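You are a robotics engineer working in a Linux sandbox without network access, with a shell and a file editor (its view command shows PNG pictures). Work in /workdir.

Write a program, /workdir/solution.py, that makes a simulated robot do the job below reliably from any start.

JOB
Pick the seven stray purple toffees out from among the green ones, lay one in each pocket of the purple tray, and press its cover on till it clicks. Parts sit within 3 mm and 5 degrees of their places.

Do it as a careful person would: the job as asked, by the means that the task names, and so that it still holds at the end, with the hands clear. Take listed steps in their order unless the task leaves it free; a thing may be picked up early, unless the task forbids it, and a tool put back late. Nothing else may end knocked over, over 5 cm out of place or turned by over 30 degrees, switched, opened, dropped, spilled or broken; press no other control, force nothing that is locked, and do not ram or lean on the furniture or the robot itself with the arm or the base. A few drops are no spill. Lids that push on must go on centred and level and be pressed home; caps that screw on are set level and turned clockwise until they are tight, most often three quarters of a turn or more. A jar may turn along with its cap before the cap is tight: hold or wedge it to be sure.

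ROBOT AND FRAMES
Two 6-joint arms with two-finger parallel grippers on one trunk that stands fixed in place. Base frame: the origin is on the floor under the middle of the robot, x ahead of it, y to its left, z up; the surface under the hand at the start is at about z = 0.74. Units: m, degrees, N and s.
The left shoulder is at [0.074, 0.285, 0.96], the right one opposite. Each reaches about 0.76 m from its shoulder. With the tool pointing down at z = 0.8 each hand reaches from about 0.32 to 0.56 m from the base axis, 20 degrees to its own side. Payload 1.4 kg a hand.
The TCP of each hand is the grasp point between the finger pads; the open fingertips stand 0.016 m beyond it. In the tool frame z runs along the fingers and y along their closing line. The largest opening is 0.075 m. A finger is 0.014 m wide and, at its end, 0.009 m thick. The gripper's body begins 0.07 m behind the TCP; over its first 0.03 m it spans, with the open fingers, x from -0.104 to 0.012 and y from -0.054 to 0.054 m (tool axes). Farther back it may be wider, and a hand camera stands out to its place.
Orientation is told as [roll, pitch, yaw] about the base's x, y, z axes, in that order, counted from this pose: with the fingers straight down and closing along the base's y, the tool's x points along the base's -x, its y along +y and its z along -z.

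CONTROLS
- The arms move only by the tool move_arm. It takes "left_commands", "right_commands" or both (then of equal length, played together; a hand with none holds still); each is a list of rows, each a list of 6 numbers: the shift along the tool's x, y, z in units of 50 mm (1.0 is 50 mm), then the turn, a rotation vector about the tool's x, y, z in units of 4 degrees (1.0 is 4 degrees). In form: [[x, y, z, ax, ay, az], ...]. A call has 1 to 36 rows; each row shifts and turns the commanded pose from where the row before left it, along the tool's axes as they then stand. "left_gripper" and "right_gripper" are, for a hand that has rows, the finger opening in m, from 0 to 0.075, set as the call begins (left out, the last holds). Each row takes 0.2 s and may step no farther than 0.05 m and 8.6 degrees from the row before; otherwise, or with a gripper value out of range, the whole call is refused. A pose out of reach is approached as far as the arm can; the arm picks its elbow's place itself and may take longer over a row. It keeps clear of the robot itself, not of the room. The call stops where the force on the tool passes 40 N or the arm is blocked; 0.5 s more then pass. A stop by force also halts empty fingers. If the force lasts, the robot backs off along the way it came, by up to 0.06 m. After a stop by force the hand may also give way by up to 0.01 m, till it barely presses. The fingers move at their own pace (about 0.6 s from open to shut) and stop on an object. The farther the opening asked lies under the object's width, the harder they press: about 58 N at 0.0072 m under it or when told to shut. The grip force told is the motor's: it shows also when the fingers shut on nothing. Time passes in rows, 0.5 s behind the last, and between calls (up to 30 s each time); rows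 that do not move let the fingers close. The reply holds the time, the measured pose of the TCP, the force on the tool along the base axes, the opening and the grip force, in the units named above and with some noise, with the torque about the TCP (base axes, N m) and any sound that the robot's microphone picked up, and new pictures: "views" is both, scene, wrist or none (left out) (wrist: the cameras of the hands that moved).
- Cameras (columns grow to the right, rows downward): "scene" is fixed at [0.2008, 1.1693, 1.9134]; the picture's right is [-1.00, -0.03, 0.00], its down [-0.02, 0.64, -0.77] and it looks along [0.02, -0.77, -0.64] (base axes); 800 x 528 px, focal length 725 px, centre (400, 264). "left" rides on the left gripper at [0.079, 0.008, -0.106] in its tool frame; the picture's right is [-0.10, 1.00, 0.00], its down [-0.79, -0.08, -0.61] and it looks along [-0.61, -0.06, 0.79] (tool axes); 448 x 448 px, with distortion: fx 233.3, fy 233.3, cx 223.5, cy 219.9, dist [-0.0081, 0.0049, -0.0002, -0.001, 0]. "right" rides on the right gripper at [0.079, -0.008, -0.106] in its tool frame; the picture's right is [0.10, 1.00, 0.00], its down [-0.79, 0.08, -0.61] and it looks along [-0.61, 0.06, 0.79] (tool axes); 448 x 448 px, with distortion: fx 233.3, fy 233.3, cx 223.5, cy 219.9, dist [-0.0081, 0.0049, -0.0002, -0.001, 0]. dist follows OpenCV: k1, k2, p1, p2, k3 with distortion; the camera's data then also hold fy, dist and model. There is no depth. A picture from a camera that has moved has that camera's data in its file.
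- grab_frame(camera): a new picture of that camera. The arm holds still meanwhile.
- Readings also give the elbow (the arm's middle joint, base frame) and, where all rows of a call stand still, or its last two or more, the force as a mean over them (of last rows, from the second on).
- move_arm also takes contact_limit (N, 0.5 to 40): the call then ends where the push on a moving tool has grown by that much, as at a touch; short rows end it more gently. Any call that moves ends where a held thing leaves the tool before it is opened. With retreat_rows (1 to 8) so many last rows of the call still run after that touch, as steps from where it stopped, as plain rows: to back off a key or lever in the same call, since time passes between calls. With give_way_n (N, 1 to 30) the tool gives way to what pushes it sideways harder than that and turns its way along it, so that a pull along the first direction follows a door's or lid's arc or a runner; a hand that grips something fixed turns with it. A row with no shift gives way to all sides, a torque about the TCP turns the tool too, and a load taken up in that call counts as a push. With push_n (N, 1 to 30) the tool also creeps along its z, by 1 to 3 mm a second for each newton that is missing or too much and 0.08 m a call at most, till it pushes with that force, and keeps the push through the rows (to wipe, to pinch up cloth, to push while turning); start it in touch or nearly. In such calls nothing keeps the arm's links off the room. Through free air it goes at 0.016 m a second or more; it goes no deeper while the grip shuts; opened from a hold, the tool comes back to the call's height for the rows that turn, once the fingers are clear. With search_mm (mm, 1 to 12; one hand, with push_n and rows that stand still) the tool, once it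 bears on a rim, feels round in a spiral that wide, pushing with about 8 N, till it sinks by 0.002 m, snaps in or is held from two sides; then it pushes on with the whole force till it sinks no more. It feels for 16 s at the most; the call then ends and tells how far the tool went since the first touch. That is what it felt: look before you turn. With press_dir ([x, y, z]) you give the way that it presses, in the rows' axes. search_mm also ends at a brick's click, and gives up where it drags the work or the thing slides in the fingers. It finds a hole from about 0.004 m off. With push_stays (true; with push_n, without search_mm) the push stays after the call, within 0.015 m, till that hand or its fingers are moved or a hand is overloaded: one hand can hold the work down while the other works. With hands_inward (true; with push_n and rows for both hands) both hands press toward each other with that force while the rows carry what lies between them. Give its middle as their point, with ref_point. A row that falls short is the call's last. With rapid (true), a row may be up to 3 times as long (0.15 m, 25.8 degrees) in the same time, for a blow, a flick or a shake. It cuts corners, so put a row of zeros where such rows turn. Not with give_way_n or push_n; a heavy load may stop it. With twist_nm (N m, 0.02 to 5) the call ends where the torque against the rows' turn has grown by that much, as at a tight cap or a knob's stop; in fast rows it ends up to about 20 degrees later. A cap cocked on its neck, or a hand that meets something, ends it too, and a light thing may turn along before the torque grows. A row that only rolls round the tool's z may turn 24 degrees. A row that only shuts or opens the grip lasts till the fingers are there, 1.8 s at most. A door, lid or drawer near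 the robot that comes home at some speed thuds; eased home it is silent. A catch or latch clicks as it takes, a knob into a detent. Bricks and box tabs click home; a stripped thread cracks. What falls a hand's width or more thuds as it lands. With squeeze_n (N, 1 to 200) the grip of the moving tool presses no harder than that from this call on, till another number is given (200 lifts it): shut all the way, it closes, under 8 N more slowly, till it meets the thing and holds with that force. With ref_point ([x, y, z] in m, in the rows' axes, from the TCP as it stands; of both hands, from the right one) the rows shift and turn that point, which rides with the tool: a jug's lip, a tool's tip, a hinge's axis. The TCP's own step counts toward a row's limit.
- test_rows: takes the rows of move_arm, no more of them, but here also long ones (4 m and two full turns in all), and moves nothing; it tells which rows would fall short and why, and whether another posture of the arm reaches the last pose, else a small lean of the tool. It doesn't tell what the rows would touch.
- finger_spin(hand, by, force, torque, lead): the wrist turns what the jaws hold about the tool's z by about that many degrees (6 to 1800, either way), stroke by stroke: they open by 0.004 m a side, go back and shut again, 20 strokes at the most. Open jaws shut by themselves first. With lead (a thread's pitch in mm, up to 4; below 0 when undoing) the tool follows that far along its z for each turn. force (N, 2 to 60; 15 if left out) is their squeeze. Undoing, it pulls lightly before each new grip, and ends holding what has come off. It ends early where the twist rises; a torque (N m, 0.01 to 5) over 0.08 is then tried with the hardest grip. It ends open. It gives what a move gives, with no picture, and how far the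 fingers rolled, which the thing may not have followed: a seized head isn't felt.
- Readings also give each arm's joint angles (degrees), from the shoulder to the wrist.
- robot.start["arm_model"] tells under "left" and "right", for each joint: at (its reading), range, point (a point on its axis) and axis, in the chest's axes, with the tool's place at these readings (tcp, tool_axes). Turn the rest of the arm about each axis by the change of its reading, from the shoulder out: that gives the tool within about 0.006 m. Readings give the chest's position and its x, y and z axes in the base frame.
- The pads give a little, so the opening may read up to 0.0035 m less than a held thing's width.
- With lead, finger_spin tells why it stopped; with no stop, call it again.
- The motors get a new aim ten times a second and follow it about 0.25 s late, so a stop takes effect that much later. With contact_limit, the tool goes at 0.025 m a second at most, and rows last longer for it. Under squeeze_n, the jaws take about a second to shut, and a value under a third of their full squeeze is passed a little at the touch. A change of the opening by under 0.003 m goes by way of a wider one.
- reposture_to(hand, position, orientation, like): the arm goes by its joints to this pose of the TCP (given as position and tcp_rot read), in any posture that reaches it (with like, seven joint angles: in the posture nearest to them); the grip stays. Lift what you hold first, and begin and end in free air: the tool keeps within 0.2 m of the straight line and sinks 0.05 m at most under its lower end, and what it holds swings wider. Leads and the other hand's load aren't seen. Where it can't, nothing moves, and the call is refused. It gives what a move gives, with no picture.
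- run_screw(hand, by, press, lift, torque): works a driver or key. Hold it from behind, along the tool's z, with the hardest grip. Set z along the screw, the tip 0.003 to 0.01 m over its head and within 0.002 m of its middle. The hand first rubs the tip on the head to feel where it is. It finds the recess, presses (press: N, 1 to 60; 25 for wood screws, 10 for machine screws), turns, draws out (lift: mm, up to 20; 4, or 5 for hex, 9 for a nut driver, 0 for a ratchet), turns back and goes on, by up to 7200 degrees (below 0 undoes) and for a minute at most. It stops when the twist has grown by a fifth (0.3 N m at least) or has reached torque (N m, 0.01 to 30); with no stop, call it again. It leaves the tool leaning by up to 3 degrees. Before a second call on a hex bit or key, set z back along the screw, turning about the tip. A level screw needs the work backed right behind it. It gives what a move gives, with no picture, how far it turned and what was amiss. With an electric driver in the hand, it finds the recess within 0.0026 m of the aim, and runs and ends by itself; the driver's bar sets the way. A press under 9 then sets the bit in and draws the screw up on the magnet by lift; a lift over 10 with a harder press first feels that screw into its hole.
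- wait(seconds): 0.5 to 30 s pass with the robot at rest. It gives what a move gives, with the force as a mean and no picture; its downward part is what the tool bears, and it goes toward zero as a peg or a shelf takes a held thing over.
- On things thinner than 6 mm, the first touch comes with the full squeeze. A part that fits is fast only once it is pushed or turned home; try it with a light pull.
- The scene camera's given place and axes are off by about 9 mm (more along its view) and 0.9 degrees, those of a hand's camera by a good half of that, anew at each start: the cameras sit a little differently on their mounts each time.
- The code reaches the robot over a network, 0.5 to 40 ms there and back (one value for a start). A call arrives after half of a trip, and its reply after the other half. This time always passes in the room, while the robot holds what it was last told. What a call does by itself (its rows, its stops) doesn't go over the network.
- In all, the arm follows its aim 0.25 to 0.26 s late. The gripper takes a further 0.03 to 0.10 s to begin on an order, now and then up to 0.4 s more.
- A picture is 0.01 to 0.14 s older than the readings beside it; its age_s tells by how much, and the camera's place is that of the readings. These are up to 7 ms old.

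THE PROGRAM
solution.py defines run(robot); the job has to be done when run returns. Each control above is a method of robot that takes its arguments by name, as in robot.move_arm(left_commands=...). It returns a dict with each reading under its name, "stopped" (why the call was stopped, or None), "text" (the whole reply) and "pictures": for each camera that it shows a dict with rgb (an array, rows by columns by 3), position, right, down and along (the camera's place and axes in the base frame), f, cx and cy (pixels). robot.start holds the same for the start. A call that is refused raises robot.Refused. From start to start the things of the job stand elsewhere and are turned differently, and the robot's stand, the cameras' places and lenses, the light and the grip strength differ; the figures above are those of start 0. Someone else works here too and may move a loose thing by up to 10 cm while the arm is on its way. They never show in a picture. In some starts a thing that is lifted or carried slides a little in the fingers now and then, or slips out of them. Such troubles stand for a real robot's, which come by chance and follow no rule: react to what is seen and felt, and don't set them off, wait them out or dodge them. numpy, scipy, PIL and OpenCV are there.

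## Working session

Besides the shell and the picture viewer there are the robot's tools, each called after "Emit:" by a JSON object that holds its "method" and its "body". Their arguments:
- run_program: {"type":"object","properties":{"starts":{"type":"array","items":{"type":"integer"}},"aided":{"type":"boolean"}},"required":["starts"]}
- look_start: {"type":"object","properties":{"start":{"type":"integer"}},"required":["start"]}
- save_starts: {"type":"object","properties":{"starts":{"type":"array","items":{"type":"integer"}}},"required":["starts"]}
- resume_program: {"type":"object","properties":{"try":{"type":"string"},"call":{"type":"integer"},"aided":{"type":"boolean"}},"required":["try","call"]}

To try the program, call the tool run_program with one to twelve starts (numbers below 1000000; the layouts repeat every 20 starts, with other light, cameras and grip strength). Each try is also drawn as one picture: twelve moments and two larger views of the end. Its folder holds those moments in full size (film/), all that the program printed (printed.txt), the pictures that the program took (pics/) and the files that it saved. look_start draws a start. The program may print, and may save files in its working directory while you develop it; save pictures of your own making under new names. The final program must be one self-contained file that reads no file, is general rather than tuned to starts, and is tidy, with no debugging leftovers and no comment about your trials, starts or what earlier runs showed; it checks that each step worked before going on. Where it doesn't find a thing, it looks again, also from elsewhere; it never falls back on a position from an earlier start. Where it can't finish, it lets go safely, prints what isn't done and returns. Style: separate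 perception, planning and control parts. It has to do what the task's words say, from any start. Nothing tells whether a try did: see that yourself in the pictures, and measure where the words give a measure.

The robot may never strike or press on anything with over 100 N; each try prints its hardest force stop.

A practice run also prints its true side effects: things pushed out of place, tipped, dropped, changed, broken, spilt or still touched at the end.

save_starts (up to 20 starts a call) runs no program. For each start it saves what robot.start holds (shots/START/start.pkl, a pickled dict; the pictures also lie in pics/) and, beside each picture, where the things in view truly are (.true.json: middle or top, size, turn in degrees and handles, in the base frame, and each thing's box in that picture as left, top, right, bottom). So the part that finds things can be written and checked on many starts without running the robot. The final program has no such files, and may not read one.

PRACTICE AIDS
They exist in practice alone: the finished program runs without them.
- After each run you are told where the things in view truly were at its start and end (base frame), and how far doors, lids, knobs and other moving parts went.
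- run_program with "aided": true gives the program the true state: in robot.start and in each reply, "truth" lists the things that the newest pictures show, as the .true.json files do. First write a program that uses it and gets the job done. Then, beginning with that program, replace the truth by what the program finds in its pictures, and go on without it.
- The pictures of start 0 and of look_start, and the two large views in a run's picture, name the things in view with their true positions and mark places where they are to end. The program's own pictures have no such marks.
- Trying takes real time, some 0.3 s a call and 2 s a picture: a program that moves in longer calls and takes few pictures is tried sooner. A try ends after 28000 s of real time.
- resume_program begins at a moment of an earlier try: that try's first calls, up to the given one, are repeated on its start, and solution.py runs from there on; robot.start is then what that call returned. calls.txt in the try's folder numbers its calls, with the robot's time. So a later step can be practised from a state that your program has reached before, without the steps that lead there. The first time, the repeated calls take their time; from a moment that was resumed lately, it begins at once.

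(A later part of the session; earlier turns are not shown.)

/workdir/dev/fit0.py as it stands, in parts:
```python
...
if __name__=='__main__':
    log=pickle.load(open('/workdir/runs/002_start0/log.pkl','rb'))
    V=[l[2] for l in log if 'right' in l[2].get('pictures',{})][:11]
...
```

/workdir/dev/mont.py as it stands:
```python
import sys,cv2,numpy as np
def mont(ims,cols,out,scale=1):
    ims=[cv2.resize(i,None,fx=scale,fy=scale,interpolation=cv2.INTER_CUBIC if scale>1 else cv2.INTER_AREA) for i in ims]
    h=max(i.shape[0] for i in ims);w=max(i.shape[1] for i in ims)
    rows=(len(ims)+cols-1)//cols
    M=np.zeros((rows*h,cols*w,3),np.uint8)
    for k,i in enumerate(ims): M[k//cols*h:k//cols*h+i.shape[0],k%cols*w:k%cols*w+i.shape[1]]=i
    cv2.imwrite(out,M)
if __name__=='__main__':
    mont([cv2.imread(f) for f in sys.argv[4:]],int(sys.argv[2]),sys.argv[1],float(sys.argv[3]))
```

```bash
cd /workdir
cat > dev/core.py <<'EOF'
import numpy as np, cv2, pickle
from scipy.ndimage import map_coordinates
from scipy.spatial.transform import Rotation
DOWN=np.diag([-1.,1,-1])
def turn(v): return Rotation.from_rotvec(v).as_matrix()
def turn_of(R): return Rotation.from_matrix(R).as_rotvec()
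def pose(R=np.eye(3),p=(0,0,0)):
    T=np.eye(4);T[:3,:3]=R;T[:3,3]=p;return T
def inv(T): return pose(T[:3,:3].T,-T[:3,:3].T@T[:3,3])
def apply(T,X): return np.asarray(X)@T[:3,:3].T+T[:3,3]
def nudge(v): return pose(turn(v[3:6]),v[:3])
def twist(T): return np.r_[T[:3,3],turn_of(T[:3,:3])]
def square(R):
    u,_,v=np.linalg.svd(R);return u@v
def flat(x,y,z,yaw): return pose(turn([0,0,yaw]),(x,y,z))
def tool_R(yaw,lean=0): return turn([0,0,np.radians(yaw)])@turn([0,-np.radians(lean),0])@DOWN
def read_pose(r,h): return pose(Rotation.from_euler('xyz',r[h+'_tcp_rot'],degrees=True).as_matrix()@DOWN,r[h+'_position'])
def sample(img,uv): return map_coordinates(img,[uv[...,1],uv[...,0]],order=1,cval=np.nan)
class View:
    def __init__(s,p):
        s.rgb=np.asarray(p['rgb'],np.float32);s.f=np.array([p['f'],p.get('fy',p['f'])]);s.c=np.array([p['cx'],p['cy']])
        s.dist=np.array(p.get('dist',np.zeros(5)),float)
        s.pose=pose(square(np.array([p['right'],p['down'],p['along']]).T),p['position'])
        s.green=s.rgb[...,1]; b=cv2.GaussianBlur(s.rgb,(0,0),.8)
        s.purple=(b[...,2]-b[...,1])/(b.mean(2)+15)
    def project(s,X):
        z=np.maximum(X[...,2],1e-3);x=X[...,0]/z;y=X[...,1]/z
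        k1,k2,p1,p2,k3=s.dist;r=np.minimum(x*x+y*y,4);g=1+r*(k1+r*(k2+r*k3))
        return np.stack([x*g+2*p1*x*y+p2*(r+2*x*x),y*g+p1*(r+2*y*y)+2*p2*x*y],-1)*s.f+s.c
    def rays(s,uv):
        K=np.array([[s.f[0],0,s.c[0]],[0,s.f[1],s.c[1]],[0,0,1]])
        xy=cv2.undistortPoints(np.asarray(uv,float).reshape(-1,1,2),K,s.dist).reshape(-1,2)
        return np.c_[xy,np.ones(len(xy))]
class Chain:
    def __init__(s,start,hand):
        m=start['arm_model'][hand];s.idx=k=[i for i,a in enumerate(m['axis']) if np.any(a)]
        s.at=np.radians(np.array(m['at'])[k]);s.rng=np.radians(np.array(m['range'])[k])
        c=np.array(start['chest position'])
        s.pt=np.array(m['point'])[k]+c;s.ax=np.array(m['axis'])[k];s.ax/=np.linalg.norm(s.ax,axis=1)[:,None]
        s.T0=pose(square(np.array(m['tool_axes']).T),np.array(m['tcp'])+c)
    def fk(s,q):
        T=np.eye(4);P=[];A=[]
        for R,p,a in zip(turn(s.ax*(q-s.at)[:,None]),s.pt,s.ax):
            P.append(apply(T,p));A.append(T[:3,:3]@a);T=T@pose(R,p-R@p)
        T=T@s.T0;A=np.array(A)
        return T,np.vstack([np.cross(A,T[:3,3]-np.array(P)).T,A.T])
    def ik(s,G,q,margin=np.radians(2)):
        W=np.array([1,1,1,.2,.2,.2])
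        for it in range(40):
            T,J=s.fk(q);e=W*np.r_[G[:3,3]-T[:3,3],turn_of(G[:3,:3]@T[:3,:3].T)]
            if np.linalg.norm(e)<1e-5: return q
            J=J*W[:,None];d=np.linalg.solve(J.T@J+1e-5*np.eye(6),J.T@e);d*=min(1,0.4/np.abs(d).max())
            q=np.clip(q+d,s.rng[:,0]+margin,s.rng[:,1]-margin)
        return None
PW,PL,PITCH,ROW,ZF,ZFL,PX,PY,ZT=.033,.0626,.044,.036,.0087,.007,.0957,.080,.014
POCKETS=np.array([((i-1.5)*PITCH,-ROW) for i in range(4)]+[((i-1)*PITCH,ROW) for i in range(3)])
def rect(hx,hy,step,inset):
    P=[];N=[]
    for n,h,e in[((1,0),hx,hy),((-1,0),hx,hy),((0,1),hy,hx),((0,-1),hy,hx)]:
        u=np.linspace(-e+inset,e-inset,int(2*(e-inset)/step)+1)[:,None];n=np.array(n,float)
        P.append(n*h+u*[-n[1],n[0]]);N.append(n+0*u)
    return np.vstack(P),np.vstack(N)
def tray_edges(eye,g=None):
    pw,pl,pitch,row,zf,zfl,px,py=(PW,PL,PITCH,ROW,ZF,ZFL,PX,PY) if g is None else g
    p,n=rect(PW/2,PL/2,.005,.005);p=p*[pw/PW,pl/PL]
    p=((POCKETS*[pitch/PITCH,row/ROW])[:,None]+p).reshape(-1,2);n=np.tile(n,(7,1))
    z=np.where(((eye[:2]-p)*n).sum(1)<0,zf,ZT)
    o,m=rect(.101,.085,.005,.012);h=(o*m).sum(1);hp=np.abs(m)@[px,py];d=m@eye[:2]
    top=(hp-d)/(eye[2]-ZT)>(h-d)/(eye[2]-zfl)
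    zo=np.where(d>h,0,np.where(top,ZT,zfl));o=o+m*np.where(top&(d<=h),hp-h,0)[:,None]
    N=np.vstack([-n,m])
    return np.vstack([np.c_[p,z],np.c_[o,zo]]),np.c_[N,0*N[:,0]]
def find_edges(v,img,T,P,N,rad,thr=20,A=None):
    u=v.project(apply(T,P));A=np.cross([0,0,1.],N) if A is None else A
    t=v.project(apply(T,P+1e-3*A))-u;o=v.project(apply(T,P+1e-3*N))-u
    t/=np.linalg.norm(t,axis=1)[:,None]+1e-9;n=np.c_[-t[:,1],t[:,0]];n*=np.sign((n*o).sum(1))[:,None]
    s=np.arange(-rad-1,rad+1.01,.25);Q=u[:,None]+s[None,:,None]*n[:,None]
    val=sum(sample(img,Q+k*t[:,None]) for k in(-1,0,1))/3
    d=val[:,8:]-val[:,:-8];s=s[4:-4];good=np.isfinite(d).all(1);d=np.nan_to_num(d)
    i=d.argmax(1);m=d.max(1);W=np.clip(d-0.5*m[:,None],0,None)*(np.abs(s[None]-s[i][:,None])<2)
    off=(W*s).sum(1)/(W.sum(1)+1e-9)
    return u+off[:,None]*n,n,good&(m>thr)&(np.abs(off)<rad-.5)
def solve(res,n,sig,scale,its=4):
    x=np.zeros(n);L=np.diag(1/np.array(sig)**2.)
    for _ in range(its):
        r=res(x);J=np.array([(res(x+1e-6*e)-r)/1e-6 for e in np.eye(n)]).T
        w=1/(1+(r/scale)**2)/.5**2
        H=J.T@(J*w[:,None])+L;x=x-np.linalg.solve(H,J.T@(w*r)+L@x)
    return x,H,res(x)
def fit_tray(v,T,rads=(8,6,4,3,2.5),g=None):
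    for rad in rads:
        P,N=tray_edges(inv(T)[:3,3],g);q,n,ok=find_edges(v,v.green,T,P,N,rad)
        ok&=(sample(v.purple,q-2.5*n)>.15)&(sample(v.green,q+2*n)>70)&(sample(v.purple,q+2.5*n)<.15)
        x,H,r=solve(lambda x:((v.project(apply(T@nudge(x),P[ok]))-q[ok])*n[ok]).sum(1),6,[.05]*3+[.2]*3,rad/6)
        T=T@nudge(x)
    return T,(q,n,ok),r,H
def coarse_tray(v,T):
    S=.003;g=np.arange(-.2,.2,S);X,Y=np.meshgrid(g,g)
    top=np.nan_to_num(sample(np.clip(v.purple/.3,0,1),v.project(apply(T,np.dstack([X,Y,0*X+.011]))))).astype(np.float32)
    g=np.arange(-40,41)*S;X,Y=np.meshgrid(g,g);best=(-1e9,)
    for a in np.radians(np.arange(-8,9,2)):
        x=X*np.cos(a)+Y*np.sin(a);y=Y*np.cos(a)-X*np.sin(a);m=(abs(x)<.101)&(abs(y)<.085)
        for c in POCKETS:m&=~((abs(x-c[0])<PW/2)&(abs(y-c[1])<PL/2))
        _,s,_,at=cv2.minMaxLoc(cv2.matchTemplate(top,(2.*m-1).astype(np.float32),cv2.TM_CCORR))
        if s>best[0]:best=(s,T@flat(-.2+(at[0]+40)*S,-.2+(at[1]+40)*S,0,a))
    return best[1]
class Arm:
    def __init__(s,robot,hand,log):
        s.r=robot;s.h=hand;s.last=robot.start;s.chain=Chain(robot.start,hand);s.cmd=s.pose();s.log=log
    def pose(s): return read_pose(s.last,s.h)
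    def q(s): return np.radians(np.array(s.last[s.h+'_joint angles'])[s.chain.idx])
    def play(s,path,grip=None,rest=0,tag='',quiet=False,**k):
        rows=[];C=s.cmd
        for G in path:
            d=twist(inv(C)@G);rows.append([float(x) for x in np.r_[d[:3]/.05,np.degrees(d[3:])/4]]);C=G
        rows+=[[0.]*6]*rest
        if grip is not None:k[s.h+'_gripper']=grip
        r=s.last=s.r.move_arm(**{s.h+'_commands':rows},**k);s.cmd=C
        s.log.append((tag,k,r,C.copy()))
        M=s.pose();short=[v for a,v in r.items() if 'out of reach' in a]
        if not quiet or short or r['stopped']:print(tag,s.h[0],r['time'],C[:3,3].round(3),'e',((M[:3,3]-C[:3,3])*1e3).round(1),np.degrees(turn_of(M[:3,:3]@C[:3,:3].T)).round(1),'F',r[s.h+'_force'],r[s.h+'_width'],r[s.h+'_grasp_force'],r['stopped'] or '',short or '',r.get('sound',''))
        if short or r['stopped']:s.cmd=M
        return r
    def line(s,G,step=.04,**k):
        C=s.cmd;rv=turn_of(C[:3,:3].T@G[:3,:3]);d=G[:3,3]-C[:3,3]
        n=int(max(1,np.ceil(np.linalg.norm(d)/step),np.ceil(np.degrees(np.linalg.norm(rv))/7)))
        return s.play([pose(C[:3,:3]@turn(rv*i/n),C[:3,3]+d*i/n) for i in range(1,n+1)],**k)
    def view(s): return View(s.last['pictures'][s.h])
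EOF
cat > dev/e3.py <<'EOF'
import sys; sys.path.insert(0,'/workdir/dev')
from core import *
def run(robot):
    log=[('start',{},robot.start,None)]
    L=Arm(robot,'left',log);R=Arm(robot,'right',log)
    tr={t['name']:t for t in robot.start['truth']}
    L.line(pose(DOWN,[.28,.4,.98]),quiet=True)
    c=np.array(tr['tasting tray']['centre']);y0=tr['tasting tray']['yaw']+90
    for dx,dy,z,yaw,lean in [(0,0,.16,0,-20),(0,0,.10,0,-10),(0.04,0,.05,0,-10),(0.04,0.06,.05,0,-10),(0.04,-0.06,.05,0,-10),(-0.03,-0.06,.05,0,-10),(-0.03,0.06,.05,0,-10),(0,0,.10,60,-10),(0,0.03,.10,100,-10),(0,0,.10,-60,-10),(0.06,0,.12,0,15),(0.0,0.2,.16,60,0),(0.12,0.16,.16,70,0),(0.16,0,.17,0,0),(0.04,0,.05,0,-10)]:
        R.line(pose(tool_R(yaw+(y0 if yaw==0 else 0),lean),c+[dx,dy,z]),views='wrist',tag='cal',quiet=True)
    G=R.cmd.copy()
    for ax in range(3):
        for d in (1,1,1,-1,-1,-1,-1):
            G=G.copy();G[ax,3]+=d*.001
            R.line(G,views='wrist',tag='step',quiet=True)
    for i in range(3): R.line(G,views='wrist',tag='rest',rest=3,quiet=True)
    pickle.dump(log,open('log.pkl','wb'))
EOF
cp dev/e3.py solution.py
```

```text
(no output)
```

Emit:
{"method": "run_program", "body": {"starts": [0,4,8], "aided": true}}

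```text
start 0: the program ran to its end; ended at 49 s after 40 calls; force stops 0; side effects: none; picture: runs/004_start0/film.png
truly, at the start (base frame, m): tasting tray middle [0.266, -0.291, 0.747], turned -78.0 degrees; purple toffee middle [0.201, 0.111, 0.752], turned -176.0 degrees; purple toffee middle [0.226, -0.034, 0.752], turned 180.0 degrees; purple toffee middle [0.285, 0.169, 0.752], turned 1.0 degrees; purple toffee middle [0.29, 0.069, 0.752], turned 146.0 degrees; purple toffee middle [0.323, -0.065, 0.752], turned -71.0 degrees; purple toffee middle [0.36, 0.139, 0.752], turned 21.0 degrees; purple toffee middle [0.398, 0.032, 0.752], turned -165.0 degrees; tray cover middle [0.484, -0.272, 0.765], turned -82.0 degrees; green toffee middle [0.236, 0.015, 0.752], turned -94.0 degrees; green toffee middle [0.319, 0.025, 0.752], turned 105.0 degrees; green toffee middle [0.315, -0.012, 0.752], turned -75.0 degrees; low sweet bin middle [0.303, 0.051, 0.765], turned -78.0 degrees; green toffee middle [0.212, 0.061, 0.752], turned 89.0 degrees; green toffee middle [0.276, 0.119, 0.752], turned -84.0 degrees; green toffee middle [0.367, 0.086, 0.752], turned -65.0 degrees
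truly, at the end (base frame, m): tasting tray middle [0.266, -0.291, 0.747], turned -78.0 degrees; purple toffee middle [0.201, 0.111, 0.752], turned -176.0 degrees; purple toffee middle [0.226, -0.034, 0.752], turned 180.0 degrees; purple toffee middle [0.285, 0.169, 0.752], turned 1.0 degrees; purple toffee middle [0.29, 0.069, 0.752], turned 146.0 degrees; purple toffee middle [0.323, -0.065, 0.752], turned -71.0 degrees; purple toffee middle [0.36, 0.139, 0.752], turned 21.0 degrees; purple toffee middle [0.398, 0.032, 0.752], turned -165.0 degrees; tray cover middle [0.484, -0.272, 0.765], turned -82.0 degrees; stand post middle [0.293, 0.375, 0.795], turned -90.0 degrees; lollipop sign middle [0.385, 0.34, 0.807], turned -90.0 degrees; stand post middle [0.293, 0.305, 0.795], turned -90.0 degrees; green toffee middle [0.247, -0.094, 0.752], turned 111.0 degrees; parts holder middle [0.338, 0.34, 0.75], turned -90.0 degrees; green toffee middle [0.41, -0.065, 0.752], turned -82.0 degrees; green toffee middle [0.315, -0.012, 0.752], turned -75.0 degrees

start 4: the program ran to its end; ended at 49 s after 40 calls; force stops 0; side effects: none; picture: runs/004_start4/film.png
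truly, at the start (base frame, m): tasting tray middle [0.242, -0.272, 0.747], turned -97.0 degrees; purple toffee middle [0.236, 0.135, 0.752], turned 172.0 degrees; purple toffee middle [0.23, -0.012, 0.752], turned 168.0 degrees; purple toffee middle [0.331, 0.174, 0.752], turned -11.0 degrees; purple toffee middle [0.315, 0.075, 0.752], turned 134.0 degrees; purple toffee middle [0.318, -0.063, 0.752], turned -83.0 degrees; purple toffee middle [0.397, 0.129, 0.752], turned 9.0 degrees; purple toffee middle [0.413, 0.016, 0.752], turned -177.0 degrees; tray cover middle [0.501, -0.298, 0.765], turned -143.0 degrees; green toffee middle [0.251, 0.034, 0.752], turned -106.0 degrees; green toffee middle [0.322, -0.01, 0.752], turned -87.0 degrees; green toffee middle [0.334, 0.026, 0.752], turned 93.0 degrees; green toffee middle [0.238, -0.075, 0.752], turned 99.0 degrees; low sweet bin middle [0.324, 0.054, 0.765], turned -90.0 degrees; green toffee middle [0.237, 0.084, 0.752], turned 77.0 degrees; green toffee middle [0.311, 0.127, 0.752], turned -96.0 degrees
truly, at the end (base frame, m): tasting tray middle [0.242, -0.272, 0.747], turned -97.0 degrees; purple toffee middle [0.236, 0.135, 0.752], turned 172.0 degrees; purple toffee middle [0.23, -0.012, 0.752], turned 168.0 degrees; purple toffee middle [0.331, 0.174, 0.752], turned -11.0 degrees; purple toffee middle [0.315, 0.075, 0.752], turned 134.0 degrees; purple toffee middle [0.318, -0.063, 0.752], turned -83.0 degrees; purple toffee middle [0.397, 0.129, 0.752], turned 9.0 degrees; purple toffee middle [0.413, 0.016, 0.752], turned -177.0 degrees; tray cover middle [0.501, -0.298, 0.765], turned -143.0 degrees; lollipop sign middle [0.385, 0.34, 0.807], turned -90.0 degrees; stand post middle [0.293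, 0.305, 0.795], turned -90.0 degrees; green toffee middle [0.238, -0.075, 0.752], turned 99.0 degrees; green toffee middle [0.404, -0.081, 0.752], turned -94.0 degrees; parts holder middle [0.338, 0.34, 0.75], turned -90.0 degrees; green toffee middle [0.409, -0.041, 0.752], turned 98.0 degrees; green toffee middle [0.322, -0.01, 0.752], turned -87.0 degrees

start 8: the program ran to its end; ended at 50 s after 40 calls; force stops 0; side effects: none; picture: runs/004_start8/film.png
truly, at the start (base frame, m): tasting tray middle [0.25, -0.301, 0.747], turned -80.0 degrees; purple toffee middle [0.303, 0.105, 0.752], turned 172.0 degrees; purple toffee middle [0.297, -0.041, 0.752], turned 168.0 degrees; purple toffee middle [0.397, 0.145, 0.752], turned -11.0 degrees; purple toffee middle [0.382, 0.046, 0.752], turned 134.0 degrees; purple toffee middle [0.385, -0.092, 0.752], turned -83.0 degrees; purple toffee middle [0.464, 0.099, 0.752], turned 9.0 degrees; purple toffee middle [0.479, -0.014, 0.752], turned -177.0 degrees; tray cover middle [0.513, -0.289, 0.765], turned 28.0 degrees; green toffee middle [0.304, 0.054, 0.752], turned 77.0 degrees; green toffee middle [0.317, 0.004, 0.752], turned -106.0 degrees; green toffee middle [0.378, 0.098, 0.752], turned -96.0 degrees; low sweet bin middle [0.39, 0.025, 0.765], turned -90.0 degrees; green toffee middle [0.4, -0.003, 0.752], turned 93.0 degrees; green toffee middle [0.388, -0.039, 0.752], turned -87.0 degrees; green toffee middle [0.319, 0.16, 0.752], turned -89.0 degrees
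truly, at the end (base frame, m): tasting tray middle [0.25, -0.301, 0.747], turned -80.0 degrees; purple toffee middle [0.303, 0.105, 0.752], turned 172.0 degrees; purple toffee middle [0.297, -0.041, 0.752], turned 168.0 degrees; purple toffee middle [0.397, 0.145, 0.752], turned -11.0 degrees; purple toffee middle [0.382, 0.046, 0.752], turned 134.0 degrees; purple toffee middle [0.385, -0.092, 0.752], turned -83.0 degrees; purple toffee middle [0.464, 0.099, 0.752], turned 9.0 degrees; purple toffee middle [0.479, -0.014, 0.752], turned -177.0 degrees; tray cover middle [0.513, -0.289, 0.765], turned 28.0 degrees; stand post middle [0.293, 0.375, 0.795], turned -90.0 degrees; green toffee middle [0.304, -0.105, 0.752], turned 99.0 degrees; lollipop sign middle [0.385, 0.34, 0.807], turned -90.0 degrees; stand post middle [0.293, 0.305, 0.795], turned -90.0 degrees; parts holder middle [0.338, 0.34, 0.75], turned -90.0 degrees; green toffee middle [0.47, -0.111, 0.752], turned -94.0 degrees; green toffee middle [0.388, -0.039, 0.752], turned -87.0 degrees
```

```bash
cd /workdir; cat > dev/an3.py <<'EOF'
from core import *
from scipy.optimize import least_squares
np.set_printoptions(precision=2,suppress=True,linewidth=170)
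ALL={}
for s in (0,4,8):
    log=pickle.load(open(f'/workdir/runs/004_start{s}/log.pkl','rb'));st=log[0][2];ch=Chain(st,'right')
    t=[t for t in st['truth'] if t['name']=='tasting tray'][0];Tt=flat(*t['centre'][:2],.74,np.radians(t['yaw']))
    D=[]
    for tag,k,r,C in log:
        if tag not in('cal','step','rest'):continue
        v=View(r['pictures']['right']);T,f,res,H=fit_tray(v,coarse_tray(v,inv(v.pose)@Tt))
        M=read_pose(r,'right');q=np.radians(np.array(r['right_joint angles'])[ch.idx])
        D.append(dict(tag=tag,T=T,M=M,q=q,C=C,cam=v.pose,n=f[2].sum(),med=np.median(abs(res)),H=H,v=v))
    ALL[s]=D
    X0=inv(D[0]['M'])@D[0]['cam']
    print(s,'fk vs read',np.array([np.abs(twist(inv(ch.fk(d['q'])[0])@d['M'])) for d in D]).max(0)*[1e3,1e3,1e3,57,57,57],'X var',np.array([twist(inv(X0)@inv(d['M'])@d['cam']) for d in D]).std(0)*[1e3,1e3,1e3,57,57,57])
    cal=[d for d in D if d['tag']=='cal' and d['n']>100]
    def true_tool(x,d,mode):
        Tq=ch.fk(d['q'])[0];M=d['M']
        if 'j' in mode: M=ch.fk(d['q']+x[:6])[0]@inv(Tq)@M
        if 'r' in mode: M=pose(turn(x[15:18])@M[:3,:3],M[:3,3])
        return M
    def resid(x,d,mode):
        Mt=true_tool(x,d,mode);Mv=Tt@flat(x[12],x[13],0,x[14])@inv(d['T'])@inv(nudge(x[6:12])@X0)
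        return np.r_[(Mv[:3,3]-Mt[:3,3])*1e3,np.degrees(turn_of(Mv[:3,:3]@Mt[:3,:3].T))]
    for mode in('j','r','jr'):
        sig=np.r_[[.05]*6,[.005]*3,[.01]*3,.0004,.0004,.005,[.05]*3]
        o=least_squares(lambda x:np.r_[np.concatenate([resid(x,d,mode)*[1,1,1,3,3,3] for d in cal]),x/sig],np.zeros(18),x_scale=sig)
        E=np.array([resid(o.x,d,mode) for d in cal])
        print(mode,'rms',E.std(0),'dq',np.degrees(o.x[:6]),'X',o.x[6:9]*1e3,np.degrees(o.x[9:12]),'E',np.degrees(o.x[15:]))
        if mode=='j':
            xj=o.x
            if s==0:
                for d,e in zip(cal,E):print('   ',np.degrees(d['q']).round(),e,d['n'],round(d['med'],2))
    if s<8:
      d0=[d for d in D if d['tag']=='cal'][-1]
      for d in D:
        if d['tag']!='cal':print(d['tag'],(d['C'][:3,3]-d0['C'][:3,3])*1e3,(d['M'][:3,3]-d0['C'][:3,3])*1e3,resid(xj,d,'j')) if s==0 else None
EOF
cd dev; time python3 an3.py
```

```text
0 fk vs read [0.42 0.43 0.48 0.08 0.12 0.14] X var [0.18 0.15 0.21 0.02 0.03 0.03]
j rms [0.53 0.78 1.22 0.15 0.28 0.15] dq [ 0.85 -1.4   1.98 -2.91  1.92  2.57] X [-3.24  2.94 -3.33] [0.47 0.11 0.07] E [0. 0. 0.]
    [  5.  16. 109.  74.  92.  -6.] [-1.47 -0.27  0.48 -0.01 -0.23 -0.21] 325 0.16
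    [  5.  13. 124.  52.  91.  -7.] [-0.78  0.05  0.89 -0.06  0.02  0.04] 326 0.13
    [  4.  27. 119.  44.  91.  -7.] [-0.31  0.4  -1.36  0.1  -0.1   0.18] 266 0.12
    [ 15.  29. 116.  45.  90.   3.] [-0.12 -0.41 -1.7   0.16 -0.28  0.  ] 218 0.16
    [ -6.  28. 118.  44.  93. -18.] [-0.45 -0.85 -1.3  -0.01 -0.31 -0.13] 244 0.16
    [ -8.  16. 135.  38.  93. -20.] [-0.39 -0.69 -0.39 -0.06 -0.09 -0.  ] 263 0.23
    [ 19.  18. 133.  39.  89.   7.] [ 0.65  0.74 -0.74  0.11 -0.11  0.06] 240 0.2
    [ 17.   8. 131.  48.  97. -43.] [-0.    1.75  0.94 -0.16 -0.31  0.12] 320 0.16
    [ 30.   1. 139.  44.  99. -70.] [-0.79  1.05  1.84 -0.16 -0.09 -0.18] 282 0.16
    [-12.   7. 132.  48.  83.  47.] [-0.05 -0.68  1.34  0.29 -0.04  0.3 ] 315 0.16
    [  2.   0. 130.  35.  87. -10.] [ 0.27 -0.    1.6  -0.24  0.78 -0.11] 175 0.13
    [  4.  27. 118.  44.  91.  -8.] [-0.61 -0.64 -1.12  0.16 -0.   -0.08] 261 0.14
r rms [0.55 0.72 1.59 0.41 0.4  0.2 ] dq [0. 0. 0. 0. 0. 0.] X [-4.67  2.85 -0.86] [ 1.33 -0.12  0.98] E [-1.1  -2.24 -0.73]
jr rms [0.49 0.72 1.05 0.2  0.28 0.14] dq [ 0.83 -0.71  1.1  -1.7   1.9   2.43] X [-3.79  3.04 -2.44] [0.54 0.04 0.06] E [ 0.14 -0.99 -0.13]
step [1. 0. 0.] [-0.4  1.1  1.9] [-0.13 -0.81 -1.42  0.08 -0.23 -0.05]
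step [2. 0. 0.] [0.7 0.9 1.5] [ 0.01 -0.5  -1.42  0.05 -0.17 -0.05]
step [3. 0. 0.] [2.2 1.2 1. ] [-0.01 -0.68 -1.36  0.07 -0.22 -0.05]
step [2. 0. 0.] [2.2 0.9 1. ] [-0.08 -0.4  -1.39  0.15 -0.09  0.02]
step [1. 0. 0.] [0.3 1.1 0.6] [-0.14 -0.7  -1.47  0.08 -0.14 -0.05]
step [0. 0. 0.] [-1.3  0.9 -0.1] [-0.13 -0.66 -1.43  0.12 -0.12 -0.07]
step [-1.  0.  0.] [-2.   0.3 -0.5] [-0.39 -0.12 -1.61  0.11 -0.04  0.04]
step [-1.  1.  0.] [-2.5  1.  -0.5] [ 0.11 -0.66 -1.58  0.12 -0.13 -0.08]
step [-1.  2.  0.] [-2.4  1.9 -0.4] [-0.03 -0.7  -1.67  0.11 -0.15 -0.03]
step [-1.  3.  0.] [-2.6  2.6 -0.4] [ 0.11 -0.6  -1.68  0.09 -0.13  0.  ]
step [-1.  2.  0.] [-2.6  2.6 -0.4] [ 0.1  -0.58 -1.67  0.08 -0.14  0.01]
step [-1.  1.  0.] [-2.4  1.4 -0.4] [-0.1   0.62 -1.68  0.19 -0.12  0.2 ]
step [-1.  0.  0.] [-2.3  1.4 -0.4] [-0.21  0.49 -1.66  0.09 -0.15  0.17]
step [-1. -1.  0.] [-2.3  1.  -0.4] [-0.18  0.56 -1.66  0.12 -0.13  0.16]
step [-1. -1.  1.] [-2.1  0.8 -0.1] [ 0.02  0.56 -1.45  0.1  -0.17  0.23]
step [-1. -1.  2.] [-1.4  0.8  1.2] [-0.17  0.57 -1.51  0.14 -0.12  0.2 ]
step [-1. -1.  3.] [-1.4  0.8  1. ] [-0.19  0.56 -1.31  0.14 -0.12  0.19]
step [-1. -1.  2.] [-1.4  0.7  1. ] [-0.2   0.65 -1.3   0.14 -0.12  0.19]
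step [-1. -1.  1.] [-1.3  0.7  1. ] [-0.29  0.63 -1.3   0.14 -0.13  0.2 ]
step [-1. -1.  0.] [-1.1  1.   0.8] [-0.46  0.31 -1.14  0.14 -0.14  0.19]
step [-1. -1. -1.] [-0.5  0.3  0.4] [-0.71  0.85 -0.97  0.11 -0.01  0.23]
rest [-1. -1. -1.] [-0.9  0.7  0.7] [-0.13  0.4  -1.37  0.14 -0.18  0.12]
rest [-1. -1. -1.] [-0.9  0.7  0.7] [-0.17  0.4  -1.38  0.13 -0.18  0.12]
rest [-1. -1. -1.] [-0.9  0.7  0.7] [-0.18  0.37 -1.41  0.13 -0.18  0.12]
4 fk vs read [0.49 0.33 0.5  0.08 0.13 0.12] X var [0.22 0.18 0.17 0.04 0.03 0.03]
j rms [0.35 0.81 0.82 0.22 0.29 0.11] dq [ 0.36 -1.16  1.68 -2.22  0.71 -0.19] X [ 6.85 -4.14 -3.41] [0.36 0.01 0.03] E [0. 0. 0.]
r rms [0.44 0.69 0.66 0.27 0.31 0.15] dq [0. 0. 0. 0. 0. 0.] X [ 6.3  -4.96 -0.68] [ 0.68 -0.25  0.02] E [-0.18 -1.58  0.53]
jr rms [0.38 0.75 0.59 0.22 0.29 0.12] dq [ 0.29 -0.48  0.85 -1.09  0.57 -0.11] X [ 6.36 -4.29 -2.42] [ 0.47 -0.09  0.04] E [ 0.1  -0.94  0.15]
8 fk vs read [0.45 0.44 0.81 0.07 0.13 0.1 ] X var [0.17 0.18 0.21 0.04 0.03 0.03]
j rms [0.48 0.76 1.03 0.14 0.25 0.15] dq [-0.11 -1.2   1.93 -2.8  -0.33  0.57] X [-3.41 -1.4  -5.17] [-0.11 -0.12  0.03] E [0. 0. 0.]
r rms [0.43 0.81 0.89 0.29 0.26 0.11] dq [0. 0. 0. 0. 0. 0.] X [-4.76 -0.68 -1.57] [ 0.02 -0.49  0.11] E [ 0.45 -1.75 -0.66]
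jr rms [0.47 0.74 0.84 0.16 0.24 0.13] dq [-0.06 -0.54  1.1  -1.66 -0.26  0.28] X [-3.96 -1.2  -4.2 ] [-0.02 -0.2   0.01] E [ 0.17 -0.94 -0.4 ]
real	0m23.388s
user	0m22.582s
sys	0m0.799s
```

```bash
cd /workdir
cat > dev/tips.py <<'EOF'
from core import *
from mont import mont
np.set_printoptions(precision=2,suppress=True,linewidth=170)
def tips(v,X,w):
    out=[]
    for s in(-1,1):
        u=v.project(apply(inv(X),[0,s*(w/2+.001),.016]));x0,y0=int(u[0])-25,int(u[1])-25
        g=cv2.resize(v.green[y0:y0+70,x0:x0+50],None,fx=8,fy=8,interpolation=cv2.INTER_CUBIC)
        th=(np.percentile(g,8)+np.median(g[:160]))/2
        n,lab,st,_=cv2.connectedComponentsWithStats((g<th).astype(np.uint8))
        k=np.bincount(lab[-1],minlength=n)[1:].argmax()+1;ys,xs=np.nonzero(lab==k);top=ys.min()
        x=xs[ys<top+12].mean()
        out.append([x0+(x+.5)/8-.5,y0+(top)/8-.5])
    return np.array(out)
if __name__=='__main__':
  ims=[];res=[]
  for s in range(20):
    st=pickle.load(open(f'/workdir/shots/{s}/start.pkl','rb'))
    for h in('right','left'):
        v=View(st['pictures'][h]);X=inv(read_pose(st,h))@v.pose;w=st[h+'_width'];u=tips(v,X,w)
        P=np.array([[0,-w/2-.001,.016],[0,w/2+.001,.016]])
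        x,H,r=solve(lambda x:(v.project(apply(inv(pose(turn(x[3:])@X[:3,:3],X[:3,3]+x[:3])),P))-u).ravel(),6,[.005]*3+[.005]*3,50)
        res.append(x)
        if h=='right':print(s,h,v.f[0],w,X[:3,3]*1e3,x[:3]*1e3,np.degrees(x[3:]),r)
        if s<12 and h=='right':
          for k in(0,1):
            x0,y0=int(u[k,0])-15,int(u[k,1])-8;im=cv2.resize(v.rgb[y0:y0+30,x0:x0+30,::-1].astype('uint8'),None,fx=6,fy=6,interpolation=cv2.INTER_CUBIC)
            cv2.circle(im,(int((u[k,0]-x0+.5)*6),int((u[k,1]-y0+.5)*6)),2,(0,0,255),-1);ims.append(im)
  mont(ims,8,'/workdir/tmp/a.png');res=np.array(res)*1e3
  print(np.median(res[::2],0),res[::2].std(0),np.median(res[1::2],0))
EOF
cd dev; python3 tips.py
```

```text
0 right 233.3 0.0752 [  79.77   -7.49 -105.28] [-16.66   4.28   8.36] [ 1.37 -0.08 -2.51] [-0.32  3.46  0.35 -3.56]
1 right 233.3 0.0752 [  79.58   -7.63 -105.52] [-9.01  3.43 10.28] [-0.06 -0.02  0.05] [ 0.14 -0.08 -0.13  0.09]
2 right 233.3 0.0751 [  80.14   -7.8  -105.23] [-20.48  -0.23  15.82] [-2.04 -0.07  3.65] [ 0.24 -4.76 -0.26  4.95]
3 right 233.3 0.0751 [  78.85   -7.63 -105.72] [-7.66  2.67 -2.2 ] [-0.02 -0.06 -0.  ] [ 0.03  0.01 -0.02  0.03]
4 right 233.3 0.0752 [  79.     -7.89 -105.38] [-0.22 -4.23  3.91] [ 0.14  0.02 -0.14] [-0.    0.25 -0.03 -0.28]
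5 right 233.3 0.075 [  80.02   -7.85 -105.68] [-14.05  -0.87   8.95] [-0.01 -0.06  0.06] [ 0.14 -0.04 -0.15  0.07]
6 right 233.3 0.075 [  79.35   -7.39 -105.6 ] [-23.14  -0.35  16.6 ] [-1.17 -0.09  2.24] [ 0.31 -2.77 -0.34  2.91]
7 right 233.3 0.0749 [  79.72   -7.58 -105.62] [-14.12  -4.27   8.82] [-1.88 -0.06  3.34] [ 0.2  -4.74 -0.24  4.92]
8 right 233.3 0.0751 [  79.69   -7.91 -105.16] [-10.24  -0.86   3.43] [-0.07 -0.06  0.16] [ 0.1  -0.19 -0.11  0.23]
9 right 233.3 0.0749 [  79.4    -7.3  -105.69] [-11.33   0.25   0.3 ] [ 0.05 -0.08 -0.08] [ 0.05  0.16 -0.05 -0.12]
10 right 233.3 0.075 [  79.37   -7.38 -105.29] [-20.92  -3.68  15.05] [-0.92 -0.08  1.8 ] [ 0.29 -2.26 -0.33  2.38]
11 right 233.3 0.0752 [  79.42   -7.39 -105.18] [-7.3  -0.33 -5.  ] [ 0.05 -0.07 -0.08] [-0.02  0.17  0.02 -0.12]
12 right 233.3 0.0753 [  78.92   -7.58 -105.21] [-3.79  3.78 -2.18] [ 0.22 -0.04 -0.43] [-0.05  0.67  0.07 -0.67]
13 right 233.3 0.0752 [  79.68   -7.79 -105.28] [-3.24  0.85 -0.84] [ 0.12 -0.03 -0.21] [-0.02  0.34  0.02 -0.33]
14 right 233.3 0.075 [  79.36   -7.73 -105.37] [-22.03  -1.71  18.61] [-1.91 -0.07  3.52] [ 0.26 -4.42 -0.3   4.6 ]
15 right 233.3 0.0749 [  79.58   -7.76 -105.48] [-23.06   6.    21.8 ] [ 1.36 -0.06 -2.47] [-0.18  3.04  0.21 -3.15]
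16 right 233.3 0.0748 [  79.93   -7.47 -105.13] [-19.78  -3.03  18.4 ] [-1.49 -0.05  2.64] [ 0.29 -3.4  -0.33  3.55]
17 right 233.3 0.0752 [  79.74   -7.83 -105.54] [-10.76  -1.42  -2.16] [ 0.05 -0.08 -0.06] [ 0.02  0.14 -0.03 -0.09]
18 right 233.3 0.0749 [  79.83   -7.57 -105.23] [-0.13 -0.62 -4.64] [ 0.1  -0.02 -0.15] [-0.07  0.26  0.07 -0.25]
19 right 233.3 0.075 [  79.43   -7.72 -105.39] [-13.66   2.29  11.57] [-0.11 -0.04  0.18] [ 0.17 -0.23 -0.18  0.26]
[-12.5   -0.34   8.59  -0.31  -1.04   0.43] [ 7.29  2.82  8.42 16.41  0.45 29.78] [-6.77 -1.69  4.99  1.28 -0.99 -1.47]
```

View /workdir/tmp/a.png

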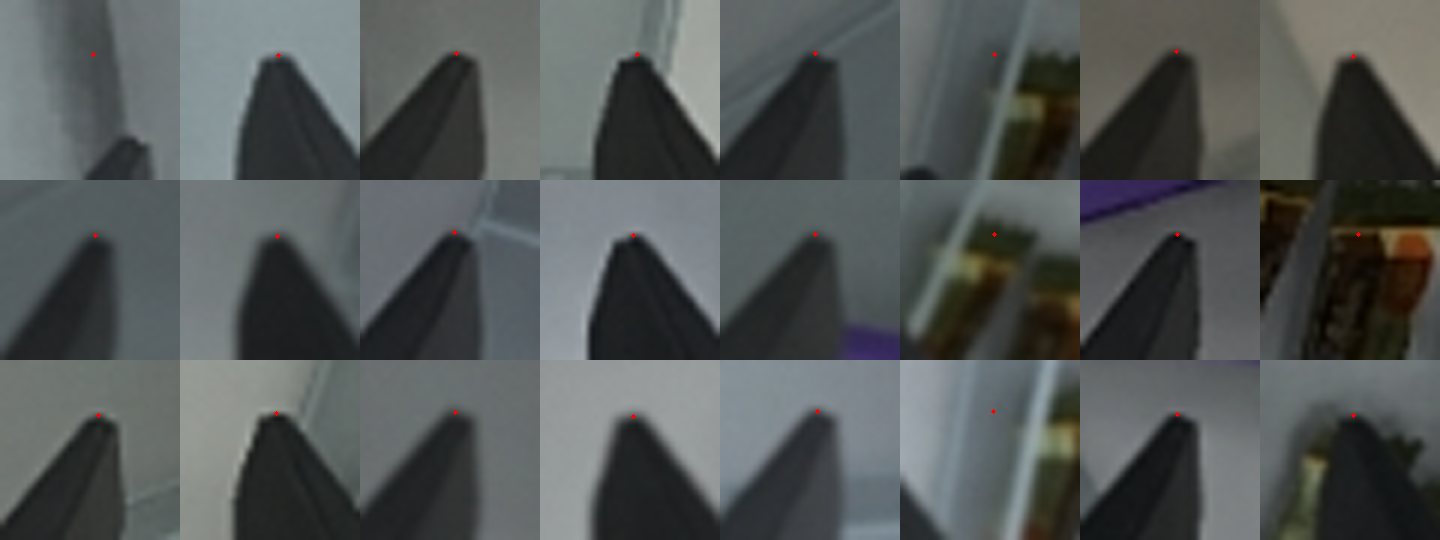

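```bash
cd /workdir; cat > dev/rect.py <<'EOF'
from core import *
from mont import mont
from kin import truth
log=pickle.load(open('/workdir/runs/002_start0/log.pkl','rb'))+pickle.load(open('/workdir/runs/003_start0/log.pkl','rb'))
V=[l[2] for l in log if 'right' in l[2].get('pictures',{})]
ims=[]
E=turn(np.radians([-1.7,-2.6,-2.0]))
for i in (15,16,17,18,22,23):
    r=V[i];v=View(r['pictures']['right']);M=read_pose(r,'right');X=inv(M)@v.pose;X[:3,3]+=[-.004,.003,-.002];C=pose(E@M[:3,:3],M[:3,3])@X
    m=((v.purple>.12)&(v.green<75)).astype('uint8');m=cv2.morphologyEx(m,cv2.MORPH_CLOSE,np.ones((5,5)))
    for c in cv2.findContours(m,cv2.RETR_EXTERNAL,cv2.CHAIN_APPROX_NONE)[0]:
        if cv2.contourArea(c)<700 or c.min()<2 or c.max()>440:continue
        d=v.rays(c[:,0])@C[:3,:3].T;p=C[:3,3]+d*((.752-C[2,3])/d[:,2])[:,None]
        (x,y),(a,b),an=cv2.minAreaRect((p[:,:2]*1e3).astype('float32'))
        if a>b:a,b,an=b,a,an+90
        T=flat(x/1e3,y/1e3,.752,np.radians(an));e=(inv(T)@C)[:3,3]
        if b<52 or np.hypot(*e[:2])>e[2]*.8:continue
        Xg,Yg=np.meshgrid(np.arange(-22,22,.2),np.arange(-36,36,.2));uv=v.project(apply(inv(C)@T,np.dstack([-Xg,Yg,0*Xg])/1e3)).astype('float32')
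        im=cv2.remap(v.rgb,uv[...,0],uv[...,1],cv2.INTER_CUBIC)[...,::-1];im=((np.clip(im,0,255)/160).clip(0,1)**.6*255).astype('uint8').copy()
        cv2.rectangle(im,(110-77,180-150),(110+77,180+150),(0,255,0),1);cv2.putText(im,str((e*1e3).astype(int)),(2,12),0,.45,(0,0,255))
        ims.append(im)
print(len(ims));mont(ims[:14],7,'/workdir/tmp/a.png')
EOF
cd dev; python3 rect.py
```

```text
17
```

View /workdir/tmp/a.png

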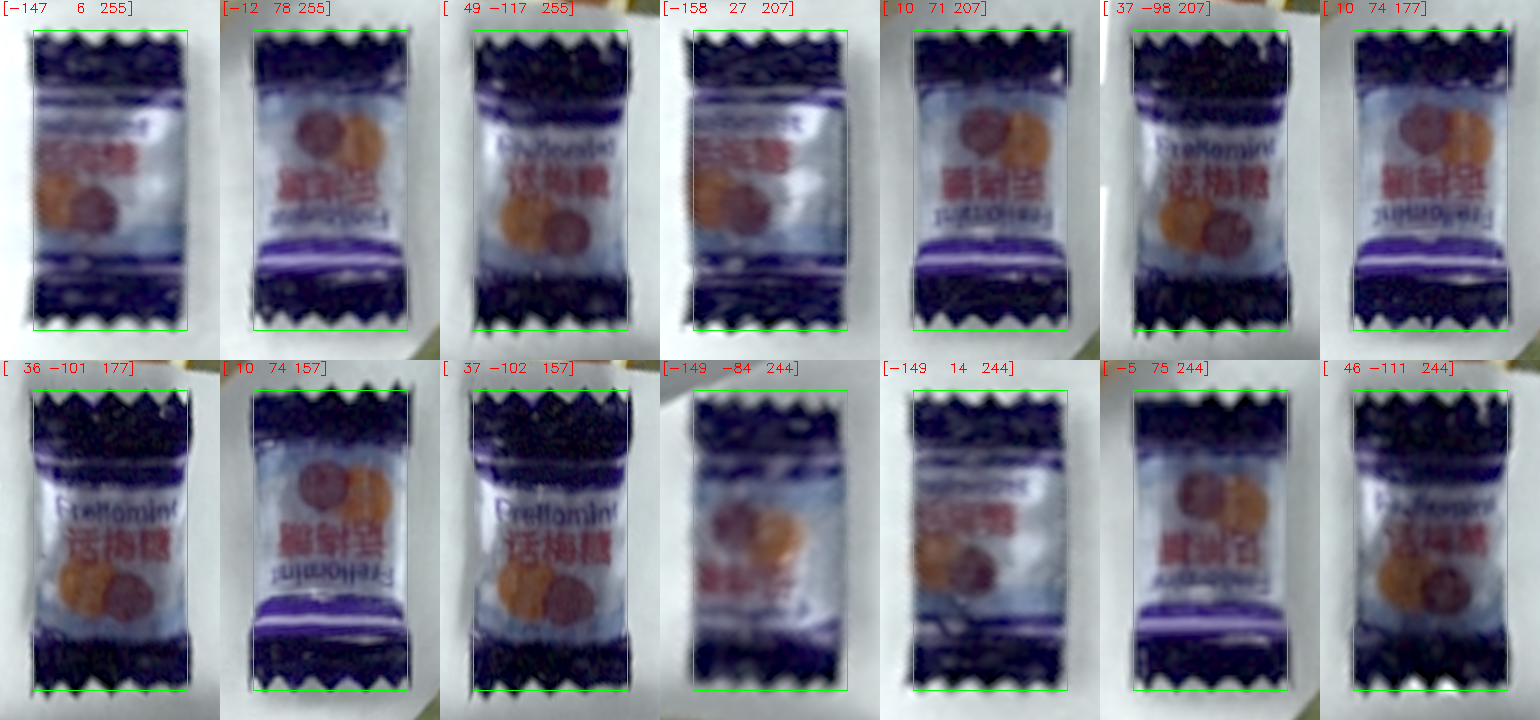

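```bash
cd /workdir
cat > dev/e4.py <<'EOF'
import sys; sys.path.insert(0,'/workdir/dev')
from core import *
from tips import tips
def run(robot):
    log=[('start',{},robot.start,None)]
    L=Arm(robot,'left',log);R=Arm(robot,'right',log)
    tr={t['name']:t for t in robot.start['truth']}
    L.line(pose(DOWN,[.28,.4,.98]),quiet=True)
    t=tr['tasting tray'];c=np.array(t['centre']);y0=t['yaw']+90;Tt=flat(*c[:2],.74,np.radians(t['yaw']))
    for w in(.075,.05,.03,.012):
        R.line(pose(tool_R(0,20),[.45,-.2,.93]),views='wrist',grip=w,rest=4,tag='tips',quiet=True)
        if w==.075:
            v=R.view();X=inv(R.pose())@v.pose;u=tips(v,pose(X[:3,:3],X[:3,3]-[.006,0,0]),w);P=np.array([[.005,-w/2-.001,.016],[.005,w/2+.001,.016]])
            x,H,r=solve(lambda x:(v.project(apply(inv(pose(turn(x[3:])@X[:3,:3],X[:3,3]+x[:3])),P))-u).ravel(),6,[.02]*3+[.005]*3,50)
            X=pose(turn(x[3:])@X[:3,:3],X[:3,3]+x[:3]);print(x,r)
    def true():
        v=R.view();T=fit_tray(v,coarse_tray(v,inv(v.pose)@Tt))[0];return Tt@inv(T)@inv(X)
    def corr(G):
        H=true();return pose(G[:3,:3]@H[:3,:3].T@R.cmd[:3,:3],R.cmd[:3,3]+G[:3,3]-H[:3,3])
    for lean in(0,-10,-20):
        p=apply(Tt,[0,ROW,.045]);G=pose(tool_R(y0,lean),p)
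        R.line(pose(G[:3,:3],p+[0,0,.02]),views='wrist',grip=.036,quiet=True)
        for i in range(2):R.line(corr(G),views='wrist',quiet=True)
        if lean==-10:
            G0=R.cmd.copy()
            for d in [(0,0),(0,0),(1,0),(0,0),(-1,0),(0,1),(0,0),(0,-1),(.5,.5),(-.5,-.5)]:
                Gd=pose(G0[:3,:3],G0[:3,3]+[d[0]*1e-3,d[1]*1e-3,0]);B=pose(Gd[:3,:3],Gd[:3,3]+[0,.005,.008])
                R.play([B,B,Gd],views='wrist',quiet=True);print(d,((true()[:3,3]-p)*1e3).round(2),((R.pose()[:3,3]-G0[:3,3])*1e3).round(1))
        for dz in(10,3,3,3,3,3,4,6):
            G=R.cmd.copy();G[2,3]-=dz*1e-3
            r=R.line(G,views='wrist',tag='touch',quiet=True);H=inv(Tt)@true()
            print(lean,'cmd',round(G[2,3],4),'read',r['right_position'][2],r['right_force'],'true',(H[:3,3]*1e3).round(1),np.degrees(np.arcsin(H[2,:2])).round(1))
        G=R.cmd.copy();G[2,3]+=.05;R.line(G,quiet=True)
    pickle.dump(log,open('log.pkl','wb'))
EOF
cp dev/e4.py solution.py
```

```text
(no output)
```

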